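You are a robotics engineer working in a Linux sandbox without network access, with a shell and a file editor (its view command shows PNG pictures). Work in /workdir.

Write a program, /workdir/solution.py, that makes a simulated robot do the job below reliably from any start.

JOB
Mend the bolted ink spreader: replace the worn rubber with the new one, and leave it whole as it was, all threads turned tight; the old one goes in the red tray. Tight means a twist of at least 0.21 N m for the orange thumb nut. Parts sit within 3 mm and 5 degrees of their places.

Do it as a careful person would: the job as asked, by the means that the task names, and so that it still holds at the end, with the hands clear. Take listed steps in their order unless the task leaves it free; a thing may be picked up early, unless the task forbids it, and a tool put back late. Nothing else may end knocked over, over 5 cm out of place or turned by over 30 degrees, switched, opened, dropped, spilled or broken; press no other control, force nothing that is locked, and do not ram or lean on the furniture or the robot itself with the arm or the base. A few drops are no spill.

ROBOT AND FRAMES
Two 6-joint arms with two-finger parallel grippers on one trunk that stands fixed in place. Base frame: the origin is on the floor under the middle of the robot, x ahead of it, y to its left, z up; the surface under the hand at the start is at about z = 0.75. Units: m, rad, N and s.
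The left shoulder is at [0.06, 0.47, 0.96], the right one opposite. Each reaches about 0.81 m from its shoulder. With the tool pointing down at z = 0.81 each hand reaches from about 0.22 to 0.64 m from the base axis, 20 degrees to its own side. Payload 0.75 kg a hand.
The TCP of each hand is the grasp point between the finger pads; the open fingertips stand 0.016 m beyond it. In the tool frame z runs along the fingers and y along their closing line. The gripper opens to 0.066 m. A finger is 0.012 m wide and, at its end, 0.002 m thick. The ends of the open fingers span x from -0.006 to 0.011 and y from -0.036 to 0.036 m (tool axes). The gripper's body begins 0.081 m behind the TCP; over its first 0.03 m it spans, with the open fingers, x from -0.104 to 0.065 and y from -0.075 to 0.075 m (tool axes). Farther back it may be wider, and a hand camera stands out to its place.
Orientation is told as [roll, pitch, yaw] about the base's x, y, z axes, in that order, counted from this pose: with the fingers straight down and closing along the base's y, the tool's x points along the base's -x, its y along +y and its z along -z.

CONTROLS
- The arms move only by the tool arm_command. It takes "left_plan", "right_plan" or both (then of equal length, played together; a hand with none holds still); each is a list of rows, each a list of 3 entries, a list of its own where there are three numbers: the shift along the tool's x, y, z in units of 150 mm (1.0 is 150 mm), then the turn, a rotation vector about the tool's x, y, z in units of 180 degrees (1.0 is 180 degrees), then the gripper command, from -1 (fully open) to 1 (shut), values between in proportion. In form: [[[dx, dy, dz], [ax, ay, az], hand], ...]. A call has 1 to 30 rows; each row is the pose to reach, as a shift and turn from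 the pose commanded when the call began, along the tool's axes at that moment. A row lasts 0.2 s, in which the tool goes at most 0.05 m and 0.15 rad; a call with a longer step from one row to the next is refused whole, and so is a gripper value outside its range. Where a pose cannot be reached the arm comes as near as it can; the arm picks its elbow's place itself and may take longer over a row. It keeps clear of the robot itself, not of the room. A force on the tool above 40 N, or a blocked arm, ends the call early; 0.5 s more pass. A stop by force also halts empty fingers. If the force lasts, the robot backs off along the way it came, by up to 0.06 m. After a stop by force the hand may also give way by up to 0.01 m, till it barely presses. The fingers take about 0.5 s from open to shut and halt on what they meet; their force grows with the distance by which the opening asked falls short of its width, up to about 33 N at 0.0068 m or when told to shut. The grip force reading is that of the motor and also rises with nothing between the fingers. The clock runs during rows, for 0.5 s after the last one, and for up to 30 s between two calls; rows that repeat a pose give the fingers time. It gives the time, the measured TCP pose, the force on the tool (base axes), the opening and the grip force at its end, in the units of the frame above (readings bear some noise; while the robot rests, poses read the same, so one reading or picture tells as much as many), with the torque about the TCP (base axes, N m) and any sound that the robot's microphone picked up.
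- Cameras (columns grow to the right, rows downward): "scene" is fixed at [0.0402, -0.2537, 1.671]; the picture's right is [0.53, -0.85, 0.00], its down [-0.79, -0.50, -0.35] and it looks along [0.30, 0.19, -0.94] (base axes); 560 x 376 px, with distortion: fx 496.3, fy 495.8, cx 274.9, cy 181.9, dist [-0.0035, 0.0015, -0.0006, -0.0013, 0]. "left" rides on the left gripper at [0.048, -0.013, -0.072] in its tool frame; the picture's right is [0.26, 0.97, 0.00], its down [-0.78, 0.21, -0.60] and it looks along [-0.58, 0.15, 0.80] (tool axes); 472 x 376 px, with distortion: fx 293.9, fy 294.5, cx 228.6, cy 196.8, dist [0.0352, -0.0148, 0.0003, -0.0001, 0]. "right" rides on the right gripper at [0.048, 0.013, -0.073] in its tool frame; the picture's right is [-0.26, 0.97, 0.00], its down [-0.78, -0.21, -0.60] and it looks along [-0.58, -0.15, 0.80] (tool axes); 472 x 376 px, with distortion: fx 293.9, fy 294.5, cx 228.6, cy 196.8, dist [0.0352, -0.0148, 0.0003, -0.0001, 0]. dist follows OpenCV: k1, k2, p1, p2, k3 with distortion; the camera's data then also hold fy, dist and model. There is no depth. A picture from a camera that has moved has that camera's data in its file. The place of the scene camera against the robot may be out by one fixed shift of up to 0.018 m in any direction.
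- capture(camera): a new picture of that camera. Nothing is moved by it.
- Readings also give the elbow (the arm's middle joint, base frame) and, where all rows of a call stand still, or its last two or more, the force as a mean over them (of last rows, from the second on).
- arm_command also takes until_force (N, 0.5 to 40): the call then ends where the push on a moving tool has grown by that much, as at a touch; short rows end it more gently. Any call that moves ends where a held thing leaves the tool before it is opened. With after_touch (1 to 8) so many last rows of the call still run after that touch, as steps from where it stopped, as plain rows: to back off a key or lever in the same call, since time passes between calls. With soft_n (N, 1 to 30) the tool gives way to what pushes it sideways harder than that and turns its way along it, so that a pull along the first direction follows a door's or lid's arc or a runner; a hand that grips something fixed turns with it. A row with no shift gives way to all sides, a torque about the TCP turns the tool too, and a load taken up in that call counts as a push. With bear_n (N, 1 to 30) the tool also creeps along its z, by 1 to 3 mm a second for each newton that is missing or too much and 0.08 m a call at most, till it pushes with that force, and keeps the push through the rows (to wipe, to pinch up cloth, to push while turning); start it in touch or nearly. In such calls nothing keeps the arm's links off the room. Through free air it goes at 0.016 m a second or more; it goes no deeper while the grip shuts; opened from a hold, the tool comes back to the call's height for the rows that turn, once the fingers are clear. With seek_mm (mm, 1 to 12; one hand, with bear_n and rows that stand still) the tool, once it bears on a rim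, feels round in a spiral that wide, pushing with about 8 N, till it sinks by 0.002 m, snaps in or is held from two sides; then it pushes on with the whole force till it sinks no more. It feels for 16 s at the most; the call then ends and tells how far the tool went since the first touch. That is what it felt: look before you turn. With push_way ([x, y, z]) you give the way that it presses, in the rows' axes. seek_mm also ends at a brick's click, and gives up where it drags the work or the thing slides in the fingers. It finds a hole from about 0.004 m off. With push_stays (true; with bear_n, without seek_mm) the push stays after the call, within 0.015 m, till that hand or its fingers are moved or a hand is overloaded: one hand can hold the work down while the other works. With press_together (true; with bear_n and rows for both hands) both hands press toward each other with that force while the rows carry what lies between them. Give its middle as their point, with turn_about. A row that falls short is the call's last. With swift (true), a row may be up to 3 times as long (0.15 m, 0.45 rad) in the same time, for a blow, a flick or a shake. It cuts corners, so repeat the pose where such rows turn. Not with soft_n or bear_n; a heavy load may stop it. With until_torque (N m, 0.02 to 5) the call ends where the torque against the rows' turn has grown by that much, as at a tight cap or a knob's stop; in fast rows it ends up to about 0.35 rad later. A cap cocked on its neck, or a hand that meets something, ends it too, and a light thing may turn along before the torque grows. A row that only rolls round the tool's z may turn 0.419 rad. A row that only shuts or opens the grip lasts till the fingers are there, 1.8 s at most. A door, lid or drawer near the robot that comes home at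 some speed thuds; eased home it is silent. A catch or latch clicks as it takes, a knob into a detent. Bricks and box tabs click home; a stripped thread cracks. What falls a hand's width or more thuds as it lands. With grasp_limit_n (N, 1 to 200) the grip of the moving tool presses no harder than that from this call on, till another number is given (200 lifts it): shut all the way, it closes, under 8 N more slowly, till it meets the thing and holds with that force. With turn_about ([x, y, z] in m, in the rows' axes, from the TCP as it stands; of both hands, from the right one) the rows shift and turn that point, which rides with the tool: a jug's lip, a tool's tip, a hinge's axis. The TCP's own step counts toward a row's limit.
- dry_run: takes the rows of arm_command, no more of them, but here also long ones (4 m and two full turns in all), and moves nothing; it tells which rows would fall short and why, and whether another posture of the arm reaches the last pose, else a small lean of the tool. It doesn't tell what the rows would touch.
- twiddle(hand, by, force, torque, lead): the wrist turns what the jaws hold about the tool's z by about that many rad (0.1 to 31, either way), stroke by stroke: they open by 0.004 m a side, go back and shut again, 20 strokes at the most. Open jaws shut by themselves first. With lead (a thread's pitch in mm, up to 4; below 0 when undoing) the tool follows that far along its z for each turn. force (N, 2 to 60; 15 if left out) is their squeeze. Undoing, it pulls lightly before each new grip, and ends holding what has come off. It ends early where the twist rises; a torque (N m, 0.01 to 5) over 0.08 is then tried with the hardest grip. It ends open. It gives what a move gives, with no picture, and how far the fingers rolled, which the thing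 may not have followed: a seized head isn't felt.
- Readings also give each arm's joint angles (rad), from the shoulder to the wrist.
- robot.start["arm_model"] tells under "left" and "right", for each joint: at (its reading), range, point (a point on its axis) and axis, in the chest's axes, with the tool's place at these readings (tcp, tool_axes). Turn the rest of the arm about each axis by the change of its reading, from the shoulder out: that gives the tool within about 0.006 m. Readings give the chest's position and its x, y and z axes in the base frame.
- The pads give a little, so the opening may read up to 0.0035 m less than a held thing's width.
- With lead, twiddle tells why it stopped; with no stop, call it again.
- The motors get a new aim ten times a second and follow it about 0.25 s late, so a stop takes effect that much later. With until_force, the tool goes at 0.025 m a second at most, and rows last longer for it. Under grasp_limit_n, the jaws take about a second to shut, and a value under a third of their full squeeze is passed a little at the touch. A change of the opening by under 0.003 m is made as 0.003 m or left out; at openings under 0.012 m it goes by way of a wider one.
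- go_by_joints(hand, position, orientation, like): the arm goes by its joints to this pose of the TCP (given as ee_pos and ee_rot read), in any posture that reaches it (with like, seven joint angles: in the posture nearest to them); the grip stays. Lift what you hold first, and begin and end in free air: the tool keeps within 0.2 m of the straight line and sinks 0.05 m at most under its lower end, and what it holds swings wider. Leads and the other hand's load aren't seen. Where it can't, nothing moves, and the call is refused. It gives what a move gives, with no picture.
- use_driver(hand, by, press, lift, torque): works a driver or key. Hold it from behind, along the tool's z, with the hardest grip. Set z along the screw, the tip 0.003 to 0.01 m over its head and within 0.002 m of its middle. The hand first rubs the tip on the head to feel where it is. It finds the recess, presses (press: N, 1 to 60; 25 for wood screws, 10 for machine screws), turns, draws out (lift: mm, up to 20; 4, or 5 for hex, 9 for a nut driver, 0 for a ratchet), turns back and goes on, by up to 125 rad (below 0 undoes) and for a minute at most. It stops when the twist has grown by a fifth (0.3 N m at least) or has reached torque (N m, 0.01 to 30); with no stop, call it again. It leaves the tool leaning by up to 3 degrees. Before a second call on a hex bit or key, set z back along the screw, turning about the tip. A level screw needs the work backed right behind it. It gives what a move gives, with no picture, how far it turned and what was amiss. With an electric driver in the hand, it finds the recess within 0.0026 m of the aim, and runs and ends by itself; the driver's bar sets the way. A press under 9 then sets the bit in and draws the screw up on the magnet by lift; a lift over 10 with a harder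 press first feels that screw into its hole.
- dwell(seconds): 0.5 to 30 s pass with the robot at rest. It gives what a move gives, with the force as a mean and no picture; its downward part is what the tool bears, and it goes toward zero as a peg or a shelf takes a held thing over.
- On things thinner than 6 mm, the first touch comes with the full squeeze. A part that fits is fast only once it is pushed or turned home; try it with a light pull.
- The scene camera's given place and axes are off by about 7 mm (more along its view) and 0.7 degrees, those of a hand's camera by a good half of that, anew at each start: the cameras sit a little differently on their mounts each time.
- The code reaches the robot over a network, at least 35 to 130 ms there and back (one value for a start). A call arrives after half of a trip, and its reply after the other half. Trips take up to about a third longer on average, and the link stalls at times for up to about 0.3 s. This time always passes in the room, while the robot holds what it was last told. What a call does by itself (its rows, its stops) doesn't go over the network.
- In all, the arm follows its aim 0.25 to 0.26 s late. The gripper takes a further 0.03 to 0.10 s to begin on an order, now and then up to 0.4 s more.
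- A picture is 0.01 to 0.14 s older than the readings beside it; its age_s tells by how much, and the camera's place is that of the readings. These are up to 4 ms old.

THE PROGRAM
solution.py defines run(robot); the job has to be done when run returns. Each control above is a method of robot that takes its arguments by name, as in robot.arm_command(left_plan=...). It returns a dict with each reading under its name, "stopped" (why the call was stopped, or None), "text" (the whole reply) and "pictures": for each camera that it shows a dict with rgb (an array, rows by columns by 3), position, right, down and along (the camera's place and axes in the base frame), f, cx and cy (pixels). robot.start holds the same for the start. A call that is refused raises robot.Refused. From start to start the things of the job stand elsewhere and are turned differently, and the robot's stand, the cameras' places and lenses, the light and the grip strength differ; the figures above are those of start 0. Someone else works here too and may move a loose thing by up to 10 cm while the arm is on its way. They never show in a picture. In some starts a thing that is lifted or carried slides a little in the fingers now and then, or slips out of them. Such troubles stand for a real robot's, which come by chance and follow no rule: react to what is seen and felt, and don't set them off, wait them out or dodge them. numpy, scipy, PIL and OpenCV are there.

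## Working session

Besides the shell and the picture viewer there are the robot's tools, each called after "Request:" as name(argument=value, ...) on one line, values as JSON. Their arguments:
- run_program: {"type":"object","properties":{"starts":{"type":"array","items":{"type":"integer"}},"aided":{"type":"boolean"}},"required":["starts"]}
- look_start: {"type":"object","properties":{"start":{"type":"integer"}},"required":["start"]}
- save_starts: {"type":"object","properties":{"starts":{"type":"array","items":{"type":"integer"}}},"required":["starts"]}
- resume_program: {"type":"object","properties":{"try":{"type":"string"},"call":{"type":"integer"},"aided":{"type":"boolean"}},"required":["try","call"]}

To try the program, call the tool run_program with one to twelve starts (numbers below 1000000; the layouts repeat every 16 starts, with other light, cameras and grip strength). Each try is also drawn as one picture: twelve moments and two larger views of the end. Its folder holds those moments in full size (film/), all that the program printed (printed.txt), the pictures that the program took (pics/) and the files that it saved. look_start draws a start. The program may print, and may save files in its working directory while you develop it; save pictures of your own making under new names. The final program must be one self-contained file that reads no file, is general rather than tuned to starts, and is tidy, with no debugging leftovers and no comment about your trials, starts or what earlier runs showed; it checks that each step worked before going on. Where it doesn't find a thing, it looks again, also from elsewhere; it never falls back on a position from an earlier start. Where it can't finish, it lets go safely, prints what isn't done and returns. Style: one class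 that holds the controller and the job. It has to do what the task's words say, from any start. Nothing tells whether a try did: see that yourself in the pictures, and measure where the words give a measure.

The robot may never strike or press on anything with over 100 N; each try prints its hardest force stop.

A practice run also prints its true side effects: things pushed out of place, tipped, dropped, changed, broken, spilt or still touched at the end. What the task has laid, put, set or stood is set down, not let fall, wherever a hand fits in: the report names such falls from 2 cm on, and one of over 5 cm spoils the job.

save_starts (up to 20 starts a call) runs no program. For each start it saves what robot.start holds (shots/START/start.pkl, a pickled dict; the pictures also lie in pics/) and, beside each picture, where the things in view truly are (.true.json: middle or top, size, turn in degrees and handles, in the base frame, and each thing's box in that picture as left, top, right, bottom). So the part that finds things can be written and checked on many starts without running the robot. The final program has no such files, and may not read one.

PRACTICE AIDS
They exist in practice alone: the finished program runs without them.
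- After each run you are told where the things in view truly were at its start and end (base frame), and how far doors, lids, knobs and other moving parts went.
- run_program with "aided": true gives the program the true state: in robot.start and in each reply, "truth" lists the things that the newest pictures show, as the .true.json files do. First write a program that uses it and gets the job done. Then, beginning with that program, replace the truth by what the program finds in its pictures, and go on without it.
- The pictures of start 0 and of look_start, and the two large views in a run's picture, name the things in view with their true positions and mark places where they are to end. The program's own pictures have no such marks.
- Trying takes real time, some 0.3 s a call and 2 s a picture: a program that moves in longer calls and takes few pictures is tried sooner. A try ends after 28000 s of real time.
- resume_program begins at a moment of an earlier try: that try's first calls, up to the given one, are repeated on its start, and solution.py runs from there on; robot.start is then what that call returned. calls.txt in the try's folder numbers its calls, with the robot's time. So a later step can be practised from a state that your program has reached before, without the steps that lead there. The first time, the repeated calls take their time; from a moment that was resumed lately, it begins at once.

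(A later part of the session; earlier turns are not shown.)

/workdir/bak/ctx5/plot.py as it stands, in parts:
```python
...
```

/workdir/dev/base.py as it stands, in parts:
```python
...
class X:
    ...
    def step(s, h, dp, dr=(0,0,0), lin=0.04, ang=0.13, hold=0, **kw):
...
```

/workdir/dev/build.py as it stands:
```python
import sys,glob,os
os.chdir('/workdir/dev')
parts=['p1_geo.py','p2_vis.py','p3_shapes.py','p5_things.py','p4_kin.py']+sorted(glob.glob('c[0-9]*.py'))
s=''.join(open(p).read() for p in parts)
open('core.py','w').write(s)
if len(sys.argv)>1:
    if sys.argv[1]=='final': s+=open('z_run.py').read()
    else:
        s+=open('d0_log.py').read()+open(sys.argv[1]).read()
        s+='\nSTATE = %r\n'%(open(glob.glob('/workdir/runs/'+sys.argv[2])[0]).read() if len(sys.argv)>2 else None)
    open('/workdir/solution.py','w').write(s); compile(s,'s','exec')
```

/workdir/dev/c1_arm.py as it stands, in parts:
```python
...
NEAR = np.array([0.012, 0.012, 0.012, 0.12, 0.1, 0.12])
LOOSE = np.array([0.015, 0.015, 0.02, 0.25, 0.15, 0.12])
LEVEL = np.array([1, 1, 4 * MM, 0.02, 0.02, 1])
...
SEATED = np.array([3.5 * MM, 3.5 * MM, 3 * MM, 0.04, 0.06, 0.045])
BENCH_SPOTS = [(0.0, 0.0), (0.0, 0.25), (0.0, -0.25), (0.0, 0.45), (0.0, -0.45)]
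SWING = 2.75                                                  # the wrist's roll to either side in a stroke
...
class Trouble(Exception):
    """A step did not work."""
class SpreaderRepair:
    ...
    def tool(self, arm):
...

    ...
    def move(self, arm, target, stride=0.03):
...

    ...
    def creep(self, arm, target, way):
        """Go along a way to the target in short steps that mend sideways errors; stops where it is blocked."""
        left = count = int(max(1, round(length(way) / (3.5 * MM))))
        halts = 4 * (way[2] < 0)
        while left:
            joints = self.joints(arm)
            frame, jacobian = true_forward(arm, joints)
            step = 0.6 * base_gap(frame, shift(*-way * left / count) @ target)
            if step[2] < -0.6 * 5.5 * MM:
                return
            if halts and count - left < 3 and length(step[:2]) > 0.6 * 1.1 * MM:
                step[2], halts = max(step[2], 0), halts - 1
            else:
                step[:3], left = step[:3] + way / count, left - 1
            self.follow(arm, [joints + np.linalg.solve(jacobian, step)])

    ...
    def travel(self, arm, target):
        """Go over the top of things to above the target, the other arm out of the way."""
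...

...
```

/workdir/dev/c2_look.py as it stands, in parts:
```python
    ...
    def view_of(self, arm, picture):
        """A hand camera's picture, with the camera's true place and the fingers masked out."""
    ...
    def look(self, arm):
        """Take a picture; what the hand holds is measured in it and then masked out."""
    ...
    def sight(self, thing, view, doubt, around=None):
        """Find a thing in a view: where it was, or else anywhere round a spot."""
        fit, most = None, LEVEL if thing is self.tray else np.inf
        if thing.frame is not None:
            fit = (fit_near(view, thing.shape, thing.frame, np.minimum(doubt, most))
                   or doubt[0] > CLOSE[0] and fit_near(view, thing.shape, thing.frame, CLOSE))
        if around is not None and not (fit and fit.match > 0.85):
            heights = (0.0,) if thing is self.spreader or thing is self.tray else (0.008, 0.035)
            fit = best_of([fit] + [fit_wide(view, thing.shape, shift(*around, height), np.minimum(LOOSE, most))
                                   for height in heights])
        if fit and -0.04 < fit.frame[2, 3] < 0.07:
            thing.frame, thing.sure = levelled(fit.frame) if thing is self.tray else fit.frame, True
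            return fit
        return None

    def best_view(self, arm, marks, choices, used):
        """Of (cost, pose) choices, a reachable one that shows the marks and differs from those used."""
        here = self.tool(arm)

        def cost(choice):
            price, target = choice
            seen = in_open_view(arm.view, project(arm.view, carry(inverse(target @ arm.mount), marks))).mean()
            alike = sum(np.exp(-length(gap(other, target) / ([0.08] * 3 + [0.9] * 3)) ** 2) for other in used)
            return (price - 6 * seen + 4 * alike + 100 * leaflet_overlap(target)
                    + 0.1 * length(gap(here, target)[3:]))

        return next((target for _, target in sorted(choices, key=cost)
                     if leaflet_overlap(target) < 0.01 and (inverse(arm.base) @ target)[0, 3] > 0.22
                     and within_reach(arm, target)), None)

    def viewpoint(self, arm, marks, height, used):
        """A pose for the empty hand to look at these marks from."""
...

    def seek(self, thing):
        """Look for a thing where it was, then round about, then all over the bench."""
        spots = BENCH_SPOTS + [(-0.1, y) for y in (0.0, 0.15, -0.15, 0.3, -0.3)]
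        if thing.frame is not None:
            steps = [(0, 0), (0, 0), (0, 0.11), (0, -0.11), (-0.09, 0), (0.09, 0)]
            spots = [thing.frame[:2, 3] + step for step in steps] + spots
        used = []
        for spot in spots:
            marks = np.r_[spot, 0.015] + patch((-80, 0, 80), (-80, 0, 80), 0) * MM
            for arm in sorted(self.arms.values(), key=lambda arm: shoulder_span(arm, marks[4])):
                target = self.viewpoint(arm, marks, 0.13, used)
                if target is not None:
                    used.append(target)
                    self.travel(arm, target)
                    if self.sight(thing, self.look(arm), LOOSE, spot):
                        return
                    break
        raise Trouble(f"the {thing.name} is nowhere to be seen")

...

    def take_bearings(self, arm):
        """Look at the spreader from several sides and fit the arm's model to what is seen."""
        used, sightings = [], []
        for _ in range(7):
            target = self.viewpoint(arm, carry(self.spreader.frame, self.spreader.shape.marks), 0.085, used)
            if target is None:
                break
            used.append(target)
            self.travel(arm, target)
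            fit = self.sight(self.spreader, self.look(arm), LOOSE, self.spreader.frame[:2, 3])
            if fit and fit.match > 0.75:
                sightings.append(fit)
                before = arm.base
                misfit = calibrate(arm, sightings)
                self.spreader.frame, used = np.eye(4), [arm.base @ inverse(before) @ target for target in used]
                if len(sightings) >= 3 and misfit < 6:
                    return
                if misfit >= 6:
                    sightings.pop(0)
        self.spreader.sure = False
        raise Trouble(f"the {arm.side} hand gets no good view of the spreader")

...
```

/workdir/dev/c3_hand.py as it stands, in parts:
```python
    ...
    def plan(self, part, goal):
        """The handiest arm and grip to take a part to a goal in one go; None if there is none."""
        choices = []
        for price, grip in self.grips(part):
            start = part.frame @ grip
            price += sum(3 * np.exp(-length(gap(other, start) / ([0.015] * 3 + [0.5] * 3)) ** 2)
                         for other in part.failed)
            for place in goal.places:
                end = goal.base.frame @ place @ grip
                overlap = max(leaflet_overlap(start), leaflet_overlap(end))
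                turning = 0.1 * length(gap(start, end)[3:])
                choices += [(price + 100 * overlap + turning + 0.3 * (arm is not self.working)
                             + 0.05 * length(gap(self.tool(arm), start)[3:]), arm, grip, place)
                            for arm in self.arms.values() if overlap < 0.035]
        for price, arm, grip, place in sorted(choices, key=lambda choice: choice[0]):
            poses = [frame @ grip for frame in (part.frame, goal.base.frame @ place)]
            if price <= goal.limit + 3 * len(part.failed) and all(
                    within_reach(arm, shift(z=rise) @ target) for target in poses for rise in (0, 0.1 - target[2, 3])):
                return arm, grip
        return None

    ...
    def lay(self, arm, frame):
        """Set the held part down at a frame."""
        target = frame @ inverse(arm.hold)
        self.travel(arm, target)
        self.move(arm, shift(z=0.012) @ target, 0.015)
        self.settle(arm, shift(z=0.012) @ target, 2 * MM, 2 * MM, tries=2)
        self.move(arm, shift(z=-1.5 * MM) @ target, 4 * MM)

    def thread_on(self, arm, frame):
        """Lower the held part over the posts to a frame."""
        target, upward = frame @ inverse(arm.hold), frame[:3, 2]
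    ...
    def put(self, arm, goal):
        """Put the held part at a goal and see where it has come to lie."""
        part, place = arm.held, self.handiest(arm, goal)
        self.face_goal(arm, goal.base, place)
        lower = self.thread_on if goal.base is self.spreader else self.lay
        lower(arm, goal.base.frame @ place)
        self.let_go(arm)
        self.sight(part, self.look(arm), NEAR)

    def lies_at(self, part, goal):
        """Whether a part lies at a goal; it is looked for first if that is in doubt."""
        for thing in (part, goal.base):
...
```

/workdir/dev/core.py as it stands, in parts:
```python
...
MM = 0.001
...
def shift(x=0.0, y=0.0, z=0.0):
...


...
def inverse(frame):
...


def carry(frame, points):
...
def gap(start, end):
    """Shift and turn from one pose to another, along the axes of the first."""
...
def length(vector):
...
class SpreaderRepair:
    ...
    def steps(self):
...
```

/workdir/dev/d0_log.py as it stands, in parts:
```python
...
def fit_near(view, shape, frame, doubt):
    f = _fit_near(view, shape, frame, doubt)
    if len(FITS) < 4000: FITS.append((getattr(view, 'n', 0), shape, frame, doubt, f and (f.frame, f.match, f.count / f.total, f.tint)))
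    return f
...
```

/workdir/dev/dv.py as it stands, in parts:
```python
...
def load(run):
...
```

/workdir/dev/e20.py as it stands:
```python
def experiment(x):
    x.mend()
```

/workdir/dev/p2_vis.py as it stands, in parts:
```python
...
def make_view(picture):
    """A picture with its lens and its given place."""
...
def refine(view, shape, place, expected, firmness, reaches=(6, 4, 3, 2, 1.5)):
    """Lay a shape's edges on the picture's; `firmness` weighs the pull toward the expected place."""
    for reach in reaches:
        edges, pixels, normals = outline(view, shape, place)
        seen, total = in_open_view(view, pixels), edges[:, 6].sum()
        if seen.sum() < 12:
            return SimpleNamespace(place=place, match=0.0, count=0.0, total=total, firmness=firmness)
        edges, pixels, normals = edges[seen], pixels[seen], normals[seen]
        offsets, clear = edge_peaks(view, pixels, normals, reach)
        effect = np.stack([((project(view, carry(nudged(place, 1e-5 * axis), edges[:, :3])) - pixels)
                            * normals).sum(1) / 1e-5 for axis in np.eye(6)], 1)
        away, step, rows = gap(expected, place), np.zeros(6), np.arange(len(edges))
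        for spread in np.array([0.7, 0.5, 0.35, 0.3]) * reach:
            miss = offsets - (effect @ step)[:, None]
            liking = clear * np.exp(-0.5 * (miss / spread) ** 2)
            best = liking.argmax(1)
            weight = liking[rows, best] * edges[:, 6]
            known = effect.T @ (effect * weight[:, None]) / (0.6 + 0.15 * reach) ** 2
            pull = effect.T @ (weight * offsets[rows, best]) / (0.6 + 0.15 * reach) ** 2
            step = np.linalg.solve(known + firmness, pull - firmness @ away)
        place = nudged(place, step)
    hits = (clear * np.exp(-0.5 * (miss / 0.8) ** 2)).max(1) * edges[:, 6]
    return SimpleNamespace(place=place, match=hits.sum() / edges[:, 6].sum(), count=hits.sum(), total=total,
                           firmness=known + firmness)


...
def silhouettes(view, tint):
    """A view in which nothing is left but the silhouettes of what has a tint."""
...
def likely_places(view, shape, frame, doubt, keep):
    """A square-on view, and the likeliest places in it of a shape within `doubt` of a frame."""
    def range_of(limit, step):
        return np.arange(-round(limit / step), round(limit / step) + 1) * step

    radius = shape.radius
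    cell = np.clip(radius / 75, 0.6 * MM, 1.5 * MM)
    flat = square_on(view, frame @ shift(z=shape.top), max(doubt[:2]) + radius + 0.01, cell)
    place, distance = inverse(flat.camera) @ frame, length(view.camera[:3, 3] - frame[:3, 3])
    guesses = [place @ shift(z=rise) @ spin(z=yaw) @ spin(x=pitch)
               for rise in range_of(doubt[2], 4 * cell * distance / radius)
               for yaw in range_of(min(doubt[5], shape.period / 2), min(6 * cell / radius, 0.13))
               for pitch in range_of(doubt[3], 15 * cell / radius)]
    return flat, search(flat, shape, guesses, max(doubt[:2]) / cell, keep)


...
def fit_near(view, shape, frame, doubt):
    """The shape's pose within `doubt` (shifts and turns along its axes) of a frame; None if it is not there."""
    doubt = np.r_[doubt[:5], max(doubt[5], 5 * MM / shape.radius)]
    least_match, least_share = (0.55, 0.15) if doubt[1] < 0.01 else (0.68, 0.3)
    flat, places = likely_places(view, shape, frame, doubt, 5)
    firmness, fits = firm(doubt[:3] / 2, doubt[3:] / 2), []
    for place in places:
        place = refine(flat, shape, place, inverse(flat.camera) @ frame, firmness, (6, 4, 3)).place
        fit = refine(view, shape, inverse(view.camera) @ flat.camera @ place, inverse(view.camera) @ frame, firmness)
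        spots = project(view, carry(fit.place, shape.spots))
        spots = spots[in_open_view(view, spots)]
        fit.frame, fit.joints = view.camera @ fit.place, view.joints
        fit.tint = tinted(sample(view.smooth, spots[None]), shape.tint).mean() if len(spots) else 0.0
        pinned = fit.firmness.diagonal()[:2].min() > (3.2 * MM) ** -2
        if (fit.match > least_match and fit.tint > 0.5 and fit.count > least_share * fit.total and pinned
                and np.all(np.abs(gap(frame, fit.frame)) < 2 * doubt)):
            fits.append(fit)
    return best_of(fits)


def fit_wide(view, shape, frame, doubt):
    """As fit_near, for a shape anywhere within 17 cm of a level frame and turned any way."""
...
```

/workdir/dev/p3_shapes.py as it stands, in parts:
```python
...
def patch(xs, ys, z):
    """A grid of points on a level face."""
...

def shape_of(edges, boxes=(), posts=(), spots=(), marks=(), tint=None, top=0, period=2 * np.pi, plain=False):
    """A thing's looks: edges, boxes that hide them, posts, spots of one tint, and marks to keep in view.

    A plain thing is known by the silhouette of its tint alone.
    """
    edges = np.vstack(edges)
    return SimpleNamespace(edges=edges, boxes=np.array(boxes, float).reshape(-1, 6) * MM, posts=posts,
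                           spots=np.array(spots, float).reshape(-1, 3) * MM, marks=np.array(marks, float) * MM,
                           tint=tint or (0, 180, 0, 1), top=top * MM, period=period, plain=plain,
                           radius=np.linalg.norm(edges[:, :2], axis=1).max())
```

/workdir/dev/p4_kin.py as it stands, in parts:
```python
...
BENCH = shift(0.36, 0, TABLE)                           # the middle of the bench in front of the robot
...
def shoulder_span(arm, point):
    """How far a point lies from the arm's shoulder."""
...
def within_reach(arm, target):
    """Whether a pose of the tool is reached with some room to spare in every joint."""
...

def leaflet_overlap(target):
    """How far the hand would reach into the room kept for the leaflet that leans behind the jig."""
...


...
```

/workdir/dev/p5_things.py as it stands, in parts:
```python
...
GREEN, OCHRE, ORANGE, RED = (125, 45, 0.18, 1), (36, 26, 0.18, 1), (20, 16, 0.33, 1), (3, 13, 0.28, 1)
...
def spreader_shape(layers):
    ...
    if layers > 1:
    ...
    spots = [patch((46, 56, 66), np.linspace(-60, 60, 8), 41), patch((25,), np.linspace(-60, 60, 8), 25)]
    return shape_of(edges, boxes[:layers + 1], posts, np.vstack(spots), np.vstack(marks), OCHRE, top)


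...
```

```bash
cd /workdir/dev; cat > t40.py <<'E'
import pickle,numpy as np,cv2
from plot import plot
np.set_printoptions(precision=2,suppress=True,linewidth=170,floatmode='fixed')
R=pickle.load(open('/workdir/dev/steps.pkl','rb'))
ims=[]
for lo,hi in ((.4,.72),(.72,.9),(.9,1.1),(1.1,1.3),(1.3,2.4)):
    A=[r for r in R if r['len']==1 and lo<r['q'][2]<=hi and np.abs(r['want']).max()<.04 and r['prev'] is not None and r['prev'][2]==1]
    X=np.array([np.r_[(r['aim']-r['want'])[[1,2,4]],r['want'][[1,2,4]],(r['prev'][1]-r['prev'][0])[[1,2,4]],.001] for r in A])*1e3
    print(lo,hi,len(A),' cols: slack2 slack3 slack5 want2 want3 want5 preverr2 3 5 const')
    for j in (1,2,4):
        y=np.array([r['got'][j]-r['want'][j] for r in A])*1e3
        c=np.linalg.lstsq(X,y,rcond=None)[0]; print('  j%d'%(j+1),c,'sd %.1f -> %.1f'%(y.std(),(y-X@c).std()))
E
python3 t40.py; cat /tmp/bash_jobs.1000/6bb89b545b27/stdout | tail -n +39
```

```text
0.4 0.72 180  cols: slack2 slack3 slack5 want2 want3 want5 preverr2 3 5 const
  j2 [-0.00 -0.36 -2.94  0.08  0.34  0.38 -0.20 -0.05  0.08  0.13] sd 4.5 -> 4.1
  j3 [-0.30  0.63  2.05  0.62  0.84  0.49  0.16  0.38  0.51  0.33] sd 9.9 -> 9.2
  j5 [ 0.27 -0.19  1.11 -0.50 -0.62 -0.40 -0.26 -0.50 -0.74 -0.37] sd 7.4 -> 6.8
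0.72 0.9 215  cols: slack2 slack3 slack5 want2 want3 want5 preverr2 3 5 const
  j2 [-0.02  0.10 -0.48  0.38  0.19  0.39  0.04  0.18  0.24  0.24] sd 3.3 -> 3.2
  j3 [-0.06 -0.92 -1.41  0.49  1.40  0.74  0.35  0.09  0.16  0.13] sd 6.8 -> 6.2
  j5 [ 0.14  0.71  1.47 -0.20 -0.66 -0.14 -0.15 -0.03 -0.32 -0.30] sd 5.9 -> 5.3
0.9 1.1 192  cols: slack2 slack3 slack5 want2 want3 want5 preverr2 3 5 const
  j2 [-0.03 -0.50  0.41 -0.00  0.11 -0.11 -0.34 -0.27 -0.12  0.30] sd 3.0 -> 2.8
  j3 [ 0.04 -0.06 -2.02  0.30  0.72  0.71  0.44  0.25  0.03 -0.13] sd 4.5 -> 4.2
  j5 [ 0.02 -0.01  0.74  0.16 -0.10 -0.03 -0.11  0.13 -0.08 -0.24] sd 4.0 -> 3.8
1.1 1.3 143  cols: slack2 slack3 slack5 want2 want3 want5 preverr2 3 5 const
  j2 [-0.00 -0.25  0.16  0.55  0.31  0.49  0.28  0.11  0.28 -0.10] sd 2.6 -> 2.4
  j3 [-0.05  0.70 -0.51 -0.28  0.20  0.14 -0.29 -0.05 -0.04  0.61] sd 4.0 -> 3.6
  j5 [ 0.09 -0.26 -0.35  0.72 -0.07  0.34  0.58  0.28 -0.13 -0.52] sd 4.7 -> 3.9
1.3 2.4 448  cols: slack2 slack3 slack5 want2 want3 want5 preverr2 3 5 const
  j2 [-0.05  0.35 -0.33  0.26 -0.62  0.13 -0.14 -0.25  0.03  0.09] sd 2.5 -> 2.3
  j3 [-0.04  0.15 -0.16  0.08 -0.05  0.09  0.01 -0.04 -0.01 -0.06] sd 2.5 -> 2.4
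  j5 [ 0.07 -0.05 -0.69  0.21  0.19  0.27  0.03  0.21 -0.16  0.12] sd 3.3 -> 3.0
23:66 H 0.98 0.33 1.00 at [-215.  258.    1.] err 525
23:66 H 0.98 0.33 1.00 at [-215.  259.    1.] err 526
23:72   0.95 0.47 1.00 at [-217.  258.   -4.] err 526
23:72   0.95 0.47 1.00 at [-217.  258.   -4.] err 527
23:72   0.95 0.47 1.00 at [-217.  258.   -4.] err 527
23:283   0.69 0.33 0.55 at [  27. -248.    2.] err 48
23:283   0.69 0.34 0.55 at [  28. -251.    0.] err 50
17:98   0.99 0.33 1.00 at [-214.  172.    1.] err 428
17:98   0.99 0.33 1.00 at [-215.  173.   -0.] err 430
17:178   0.98 0.38 0.93 at [-214.  162.    1.] err 420
17:178   0.98 0.38 0.93 at [-215.  163.   -0.] err 421
19:144   0.74 0.30 0.84 at [  27. -154.    0.] err 50
19:150   0.91 0.35 1.00 at [ 267. -388.    1.] err 333
19:153   0.84 0.34 1.00 at [ 267. -388.   -0.] err 333
19:153   0.83 0.34 1.00 at [ 268. -387.   -2.] err 334
19:153   0.84 0.34 1.00 at [ 268. -388.   -1.] err 334
19:157   0.84 0.37 1.00 at [ 225. -399.    3.] err 307
19:157   0.84 0.37 1.00 at [ 225. -399.    3.] err 307
20:189   0.98 0.37 0.93 at [-214.  200.    2.] err 431
20:189   0.98 0.37 0.93 at [-214.  201.    2.] err 432
20:331   0.83 0.42 0.79 at [-208.  191.    2.] err 421
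20:331   0.83 0.42 0.79 at [-211.  193.    1.] err 423
22:141   0.93 0.44 1.00 at [ 263. -387.    1.] err 330
22:143   0.83 0.32 0.93 at [ 255. -403.    1.] err 332
22:198   0.94 0.35 0.92 at [-214.  156.    2.] err 425
22:198   0.95 0.35 0.92 at [-215.  157.    0.] err 427
24:62 H 0.75 0.31 0.94 at [-159.  258.    0.] err 519
24:62 H 0.75 0.31 0.94 at [-158.  257.    1.] err 518
24:62 H 0.75 0.31 0.94 at [-159.  258.    1.] err 519
24:68   0.74 0.40 0.77 at [-213.  254.    1.] err 530
24:68   0.74 0.40 0.78 at [-213.  254.    1.] err 531
24:68   0.74 0.40 0.77 at [-213.  254.    0.] err 531
25:162   0.84 0.31 1.00 at [-214.  218.    0.] err 488
25:162   0.84 0.32 1.00 at [-215.  223.   -2.] err 492
25:203   0.94 0.32 1.00 at [-214.  201.    0.] err 472
25:203   0.92 0.32 1.00 at [-214.  201.    0.] err 472
27:185 H 0.87 0.34 1.00 at [ -29. -216.   -1.] err 49
27:206   0.96 0.34 0.60 at [ -31. -279.    1.] err 49
29:130   0.92 0.31 1.00 at [-215.  221.    0.] err 486
29:139   0.71 0.68 1.00 at [ -30. -206.    3.] err 24
31:225 H 0.76 0.35 0.88 at [  12. -201.    0.] err 27
31:225 H 0.76 0.35 0.88 at [  12. -202.   -0.] err 27
31:225 H 0.76 0.35 0.88 at [  12. -201.    0.] err 27
good 451
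```

```bash
cd /workdir/dev; python3 - <<'E'
def sub(path,a,b,n=1):
    s=open(path).read(); assert s.count(a)==n,(path,a,s.count(a)); open(path,'w').write(s.replace(a,b))
# thresholds for plain things
sub('p2_vis.py','''    least_match, least_share = (0.55, 0.15) if doubt[1] < 0.01 else (0.68, 0.3)
''','''    least_match, least_share = (0.55, 0.15) if doubt[1] < 0.01 else (0.68, 0.3)
    least_match, least_tint = (0.8, 0.9) if shape.plain else (least_match, 0.5)
''')
sub('p2_vis.py','''        if (fit.match > least_match and fit.tint > 0.5 and fit.count > least_share * fit.total and pinned
''','''        if (fit.match > least_match and fit.tint > least_tint and fit.share > least_share and pinned
''')
sub('p2_vis.py','''match=0.0, count=0.0, total=total, firmness=firmness)''','''match=0.0, count=0.0, share=0.0, firmness=firmness)''')
sub('p2_vis.py','''count=hits.sum(), total=total,
                           firmness=known + firmness)''','''count=hits.sum(),
                           share=hits.sum() / total, firmness=known + firmness)''')
sub('p2_vis.py','''    """Lay a shape's edges on the picture's; `firmness` weighs the pull toward the expected place."""
''','''    """Lay a shape's edges on the picture's; `firmness` weighs the pull toward the expected place.

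    The fit's `match` is the part of the edges in open view that was found, its `share` the part of them all.
    """
''')
sub('p2_vis.py','shape.period / 2','shape.headings / 2')
sub('p2_vis.py','''    radius = shape.radius
''','''    radius = shape.radius
''')
sub('p3_shapes.py','top=0, period=2 * np.pi, plain=False','top=0, headings=2 * np.pi, plain=False')
sub('p3_shapes.py','period=period, plain=plain','headings=headings, plain=plain')
sub('p3_shapes.py','''    A plain thing is known by the silhouette of its tint alone.
''','''    It is searched for over a span of headings. A plain thing is known by the silhouette of its tint alone.
''')
s=open('p5_things.py').read().replace('period','headings'); open('p5_things.py','w').write(s)
sub('p5_things.py','np.vstack(marks), OCHRE, top)','np.vstack(marks), OCHRE, top, np.pi)')
sub('p4_kin.py','''def leaflet_overlap''','''def over_bench(arm, target):
    """Whether a pose is over the middle of the bench, and not cramped against the robot."""
    x, y, _ = carry(inverse(arm.base), target[:3, 3])
    return abs(target[1, 3]) < 0.42 and abs(y) < 0.48 and x > 0.23 and length((x, y) - arm.points[1, :2]) > 0.23


def leaflet_overlap''')
sub('c2_look.py','''                     if leaflet_overlap(target) < 0.01 and (inverse(arm.base) @ target)[0, 3] > 0.22
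                     and within_reach(arm, target)), None)''','''                     if leaflet_overlap(target) < 0.01 and over_bench(arm, target) and within_reach(arm, target)), None)''')
sub('c2_look.py','''        fit, most = None, LEVEL if thing is self.tray else np.inf
''','''        fit, most = None, np.inf
        if thing is self.tray:
            view, most = silhouettes(view, RED), LEVEL
''')
sub('c2_look.py','''        if fit and -0.04 < fit.frame[2, 3] < 0.07:
''','''        if fit and -0.04 < fit.frame[2, 3] < 0.07 and fit.frame[0, 3] > BENCH_FRONT + thing.shape.radius / 2:
''')
sub('c1_arm.py','''BENCH_SPOTS =''','''BENCH_FRONT = -0.17
BENCH_SPOTS =''')
s=open('c2_look.py').read()
a=s.index('    def seek('); b=s.index('    def take_bearings')
s=s[:a]+'''    def look_round(self, thing, spot, used):
        """Look for a thing round a spot, with the nearer hand that can; returns the share of it that is seen."""
        marks = np.r_[spot, 0.015] + patch((-80, 0, 80), (-80, 0, 80), 0) * MM
        for arm in sorted(self.arms.values(), key=lambda arm: shoulder_span(arm, marks[4])):
            target = self.viewpoint(arm, marks, 0.13, used)
            if target is not None:
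                used.append(target)
                self.travel(arm, target)
                fit = self.sight(thing, self.look(arm), LOOSE, spot)
                return fit.share if fit else 0.0
        return 0.0

    def seek(self, thing):
        """Look for a thing where it was, then round about, then all over the bench; a glimpse gets a second look."""
        spots = BENCH_SPOTS + [(-0.1, y) for y in (0.0, 0.15, -0.15, 0.3, -0.3)]
        if thing.frame is not None:
            steps = [(0, 0), (0, 0), (0, 0.11), (0, -0.11), (-0.09, 0), (0.09, 0)]
            spots = [thing.frame[:2, 3] + step for step in steps] + spots
        used = []
        for spot in spots:
            share = self.look_round(thing, spot, used)
            if 0 < share < WELL_SEEN:
                share = self.look_round(thing, thing.frame[:2, 3], used)
            thing.sure = share >= WELL_SEEN
            if thing.sure:
                return
        raise Trouble(f"the {thing.name} is nowhere to be seen")

    def survey(self):
        """Rough places of the spreader, the tray and the new rubber, from the first pictures."""
        pictures = self.robot.start["pictures"]
        views = [self.view_of(arm, pictures[side]) for side, arm in self.arms.items()] + [make_view(pictures["scene"])]
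        views[2].camera = inverse(BENCH) @ views[2].camera
        reds = [silhouettes(view, RED) for view in views]
        for thing, height, sources in ((self.spreader, 0.0, views), (self.tray, 0.0, reds), (self.new, 0.012, views)):
            fits = (fit_wide(view, thing.shape, shift(x + 0.05, y, height), LOOSE)
                    for x, y in BENCH_SPOTS[:3] for view in sources)
            thing.frame = next((fit.frame for fit in fits if fit and fit.match > 0.82 and fit.share > WELL_SEEN), None)
        self.spreader.sure = self.spreader.frame is not None

'''+s[b:]
open('c2_look.py','w').write(s)
sub('c1_arm.py','''SWING =''','''WELL_SEEN = 0.48
SWING =''')
sub('c3_hand.py','''        self.move(arm, shift(z=-1.5 * MM) @ target, 4 * MM)
''','''        self.move(arm, shift(z=-1.5 * MM) @ target, 4 * MM)
        if length((self.tool(arm) - target)[:3, 3]) > 0.01:
            raise Trouble(f"the {arm.held.name} does not get down to its place")
''')
sub('c3_hand.py','''        self.sight(part, self.look(arm), NEAR)

    def lies_at''','''        self.sight(part, self.look(arm), NEAR)
        goal.base.sure = goal.base is not self.tray

    def lies_at''')
sub('c3_hand.py','''                choices += [(price + 100 * overlap + turning + 0.3 * (arm is not self.working)
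                             + 0.05 * length(gap(self.tool(arm), start)[3:]), arm, grip, place)
                            for arm in self.arms.values() if overlap < 0.035]
''','''                choices += [(price + 100 * overlap + turning + 0.3 * (arm is not self.working)
                             + 0.05 * length(gap(self.tool(arm), start)[3:])
                             + 10 * max(0.0, shoulder_span(arm, end[:3, 3]) - 0.55), arm, grip, place)
                            for arm in self.arms.values() if overlap < 0.035]
''')
sub('c1_arm.py','''        halts = 4 * (way[2] < 0)
''','''        halts, lagging = 4 * (way[2] < 0), False
''')
sub('c1_arm.py','''            if step[2] < -0.6 * 5.5 * MM:
                return
            if halts and''','''            lagged, lagging = lagging, step[2] < -0.6 * 5.5 * MM
            if lagged and lagging:
                return
            if lagging:
                step[2] = -2 * MM
            elif halts and''')
sub('d0_log.py','f.count / f.total','f.share',3)
E
python3 build.py; grep -h "sight" ../runs/01[67]*/dev.txt | awk '$0!~/NONE/{n=($4=="spreader")?$4:$4" "$5; s=($4=="spreader")?$6:$7; c[n]++; if(s<.48) l[n]++} END{for(k in c) print k,c[k],l[k]}'; (time python3 t32.py > /workdir/v/survey1.txt) 2>&1 | grep real;  grep -E '!|none' /workdir/v/survey1.txt
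```

```text
worn rubber 53 1
red tray 32 15
spreader 260 49
clamp bar 104 5
new rubber 76 1
thumb nut 127 
real	9m9.368s
  2 22.7s |     5    13     5     2.0   |    14    14     4     2.3   | none                        
  6 23.4s | none                         |    -3     4     5     1.4   |    10    -7    -2     1.4  
 12 19.4s |     2    -3     5    -0.4   | none                         |     6    16     6    -1.4  
 13 22.2s | none                         |     0     7    -0     0.5   |    19     9     6    -7.3  
 14 26.9s | none                         |   -19    10    15    -0.2   |    -1   -10   -10    -0.2  
 16 22.6s |    -7     8    -3    -1.2   |    -3    14     6    -0.7   | none                        
 28 14.0s |     7    17    -6    -0.1   | none                         |     8    18     8    -1.1  
 34 20.9s |     7    19     9     1.7   |    14    21     8     1.8   | none                        
 38 21.9s | none                         |    -1     4     2     1.0   |     6    -8    -4     1.2  
 39 22.0s | none                         |    -4     7     1     0.9   |     0   -15    -3     1.8  
 40 10.7s |    -9     3    -3    -3.1   |!   53    19     7     4.3   |     8    10     3    -3.1  
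 46 24.7s | none                         |     0    -1    10    -0.2   |    -2    -6   -13    -0.9  
 59 11.0s |!   -1   -37    -9     0.6   |     9   -32    21     2.1   |   -10    11    -4     0.4  
 60 17.7s |    -3    -5    15     0.8   | none                         |     5    14     7    -1.6  
 66 23.6s |     8    19     9     1.7   |    15    20     8     2.0   | none                        
 68 15.5s |!   11   -38    -6    -2.1   |     1   -34    12    -2.2   |    14    -5    -6     1.2  
 69  9.7s |   -16   -21    10     1.9   |   -16    -9     5    -0.4   |!  -27   -23   -12     1.2  
 71 22.7s | none                         |    -6     4     8     1.0   |    -0   -18    -3     1.7  
 74 21.5s | none                         |    10     4    11     0.2   |   -17     8    -8    -1.1  
 75 11.3s |!    4   -36   -13     2.6   |!   11   -34    18     2.3   |    -9    12    -5     0.2  
```

```bash
cd /workdir/dev; python3 build.py e20.py
```

```text
(no output)
```

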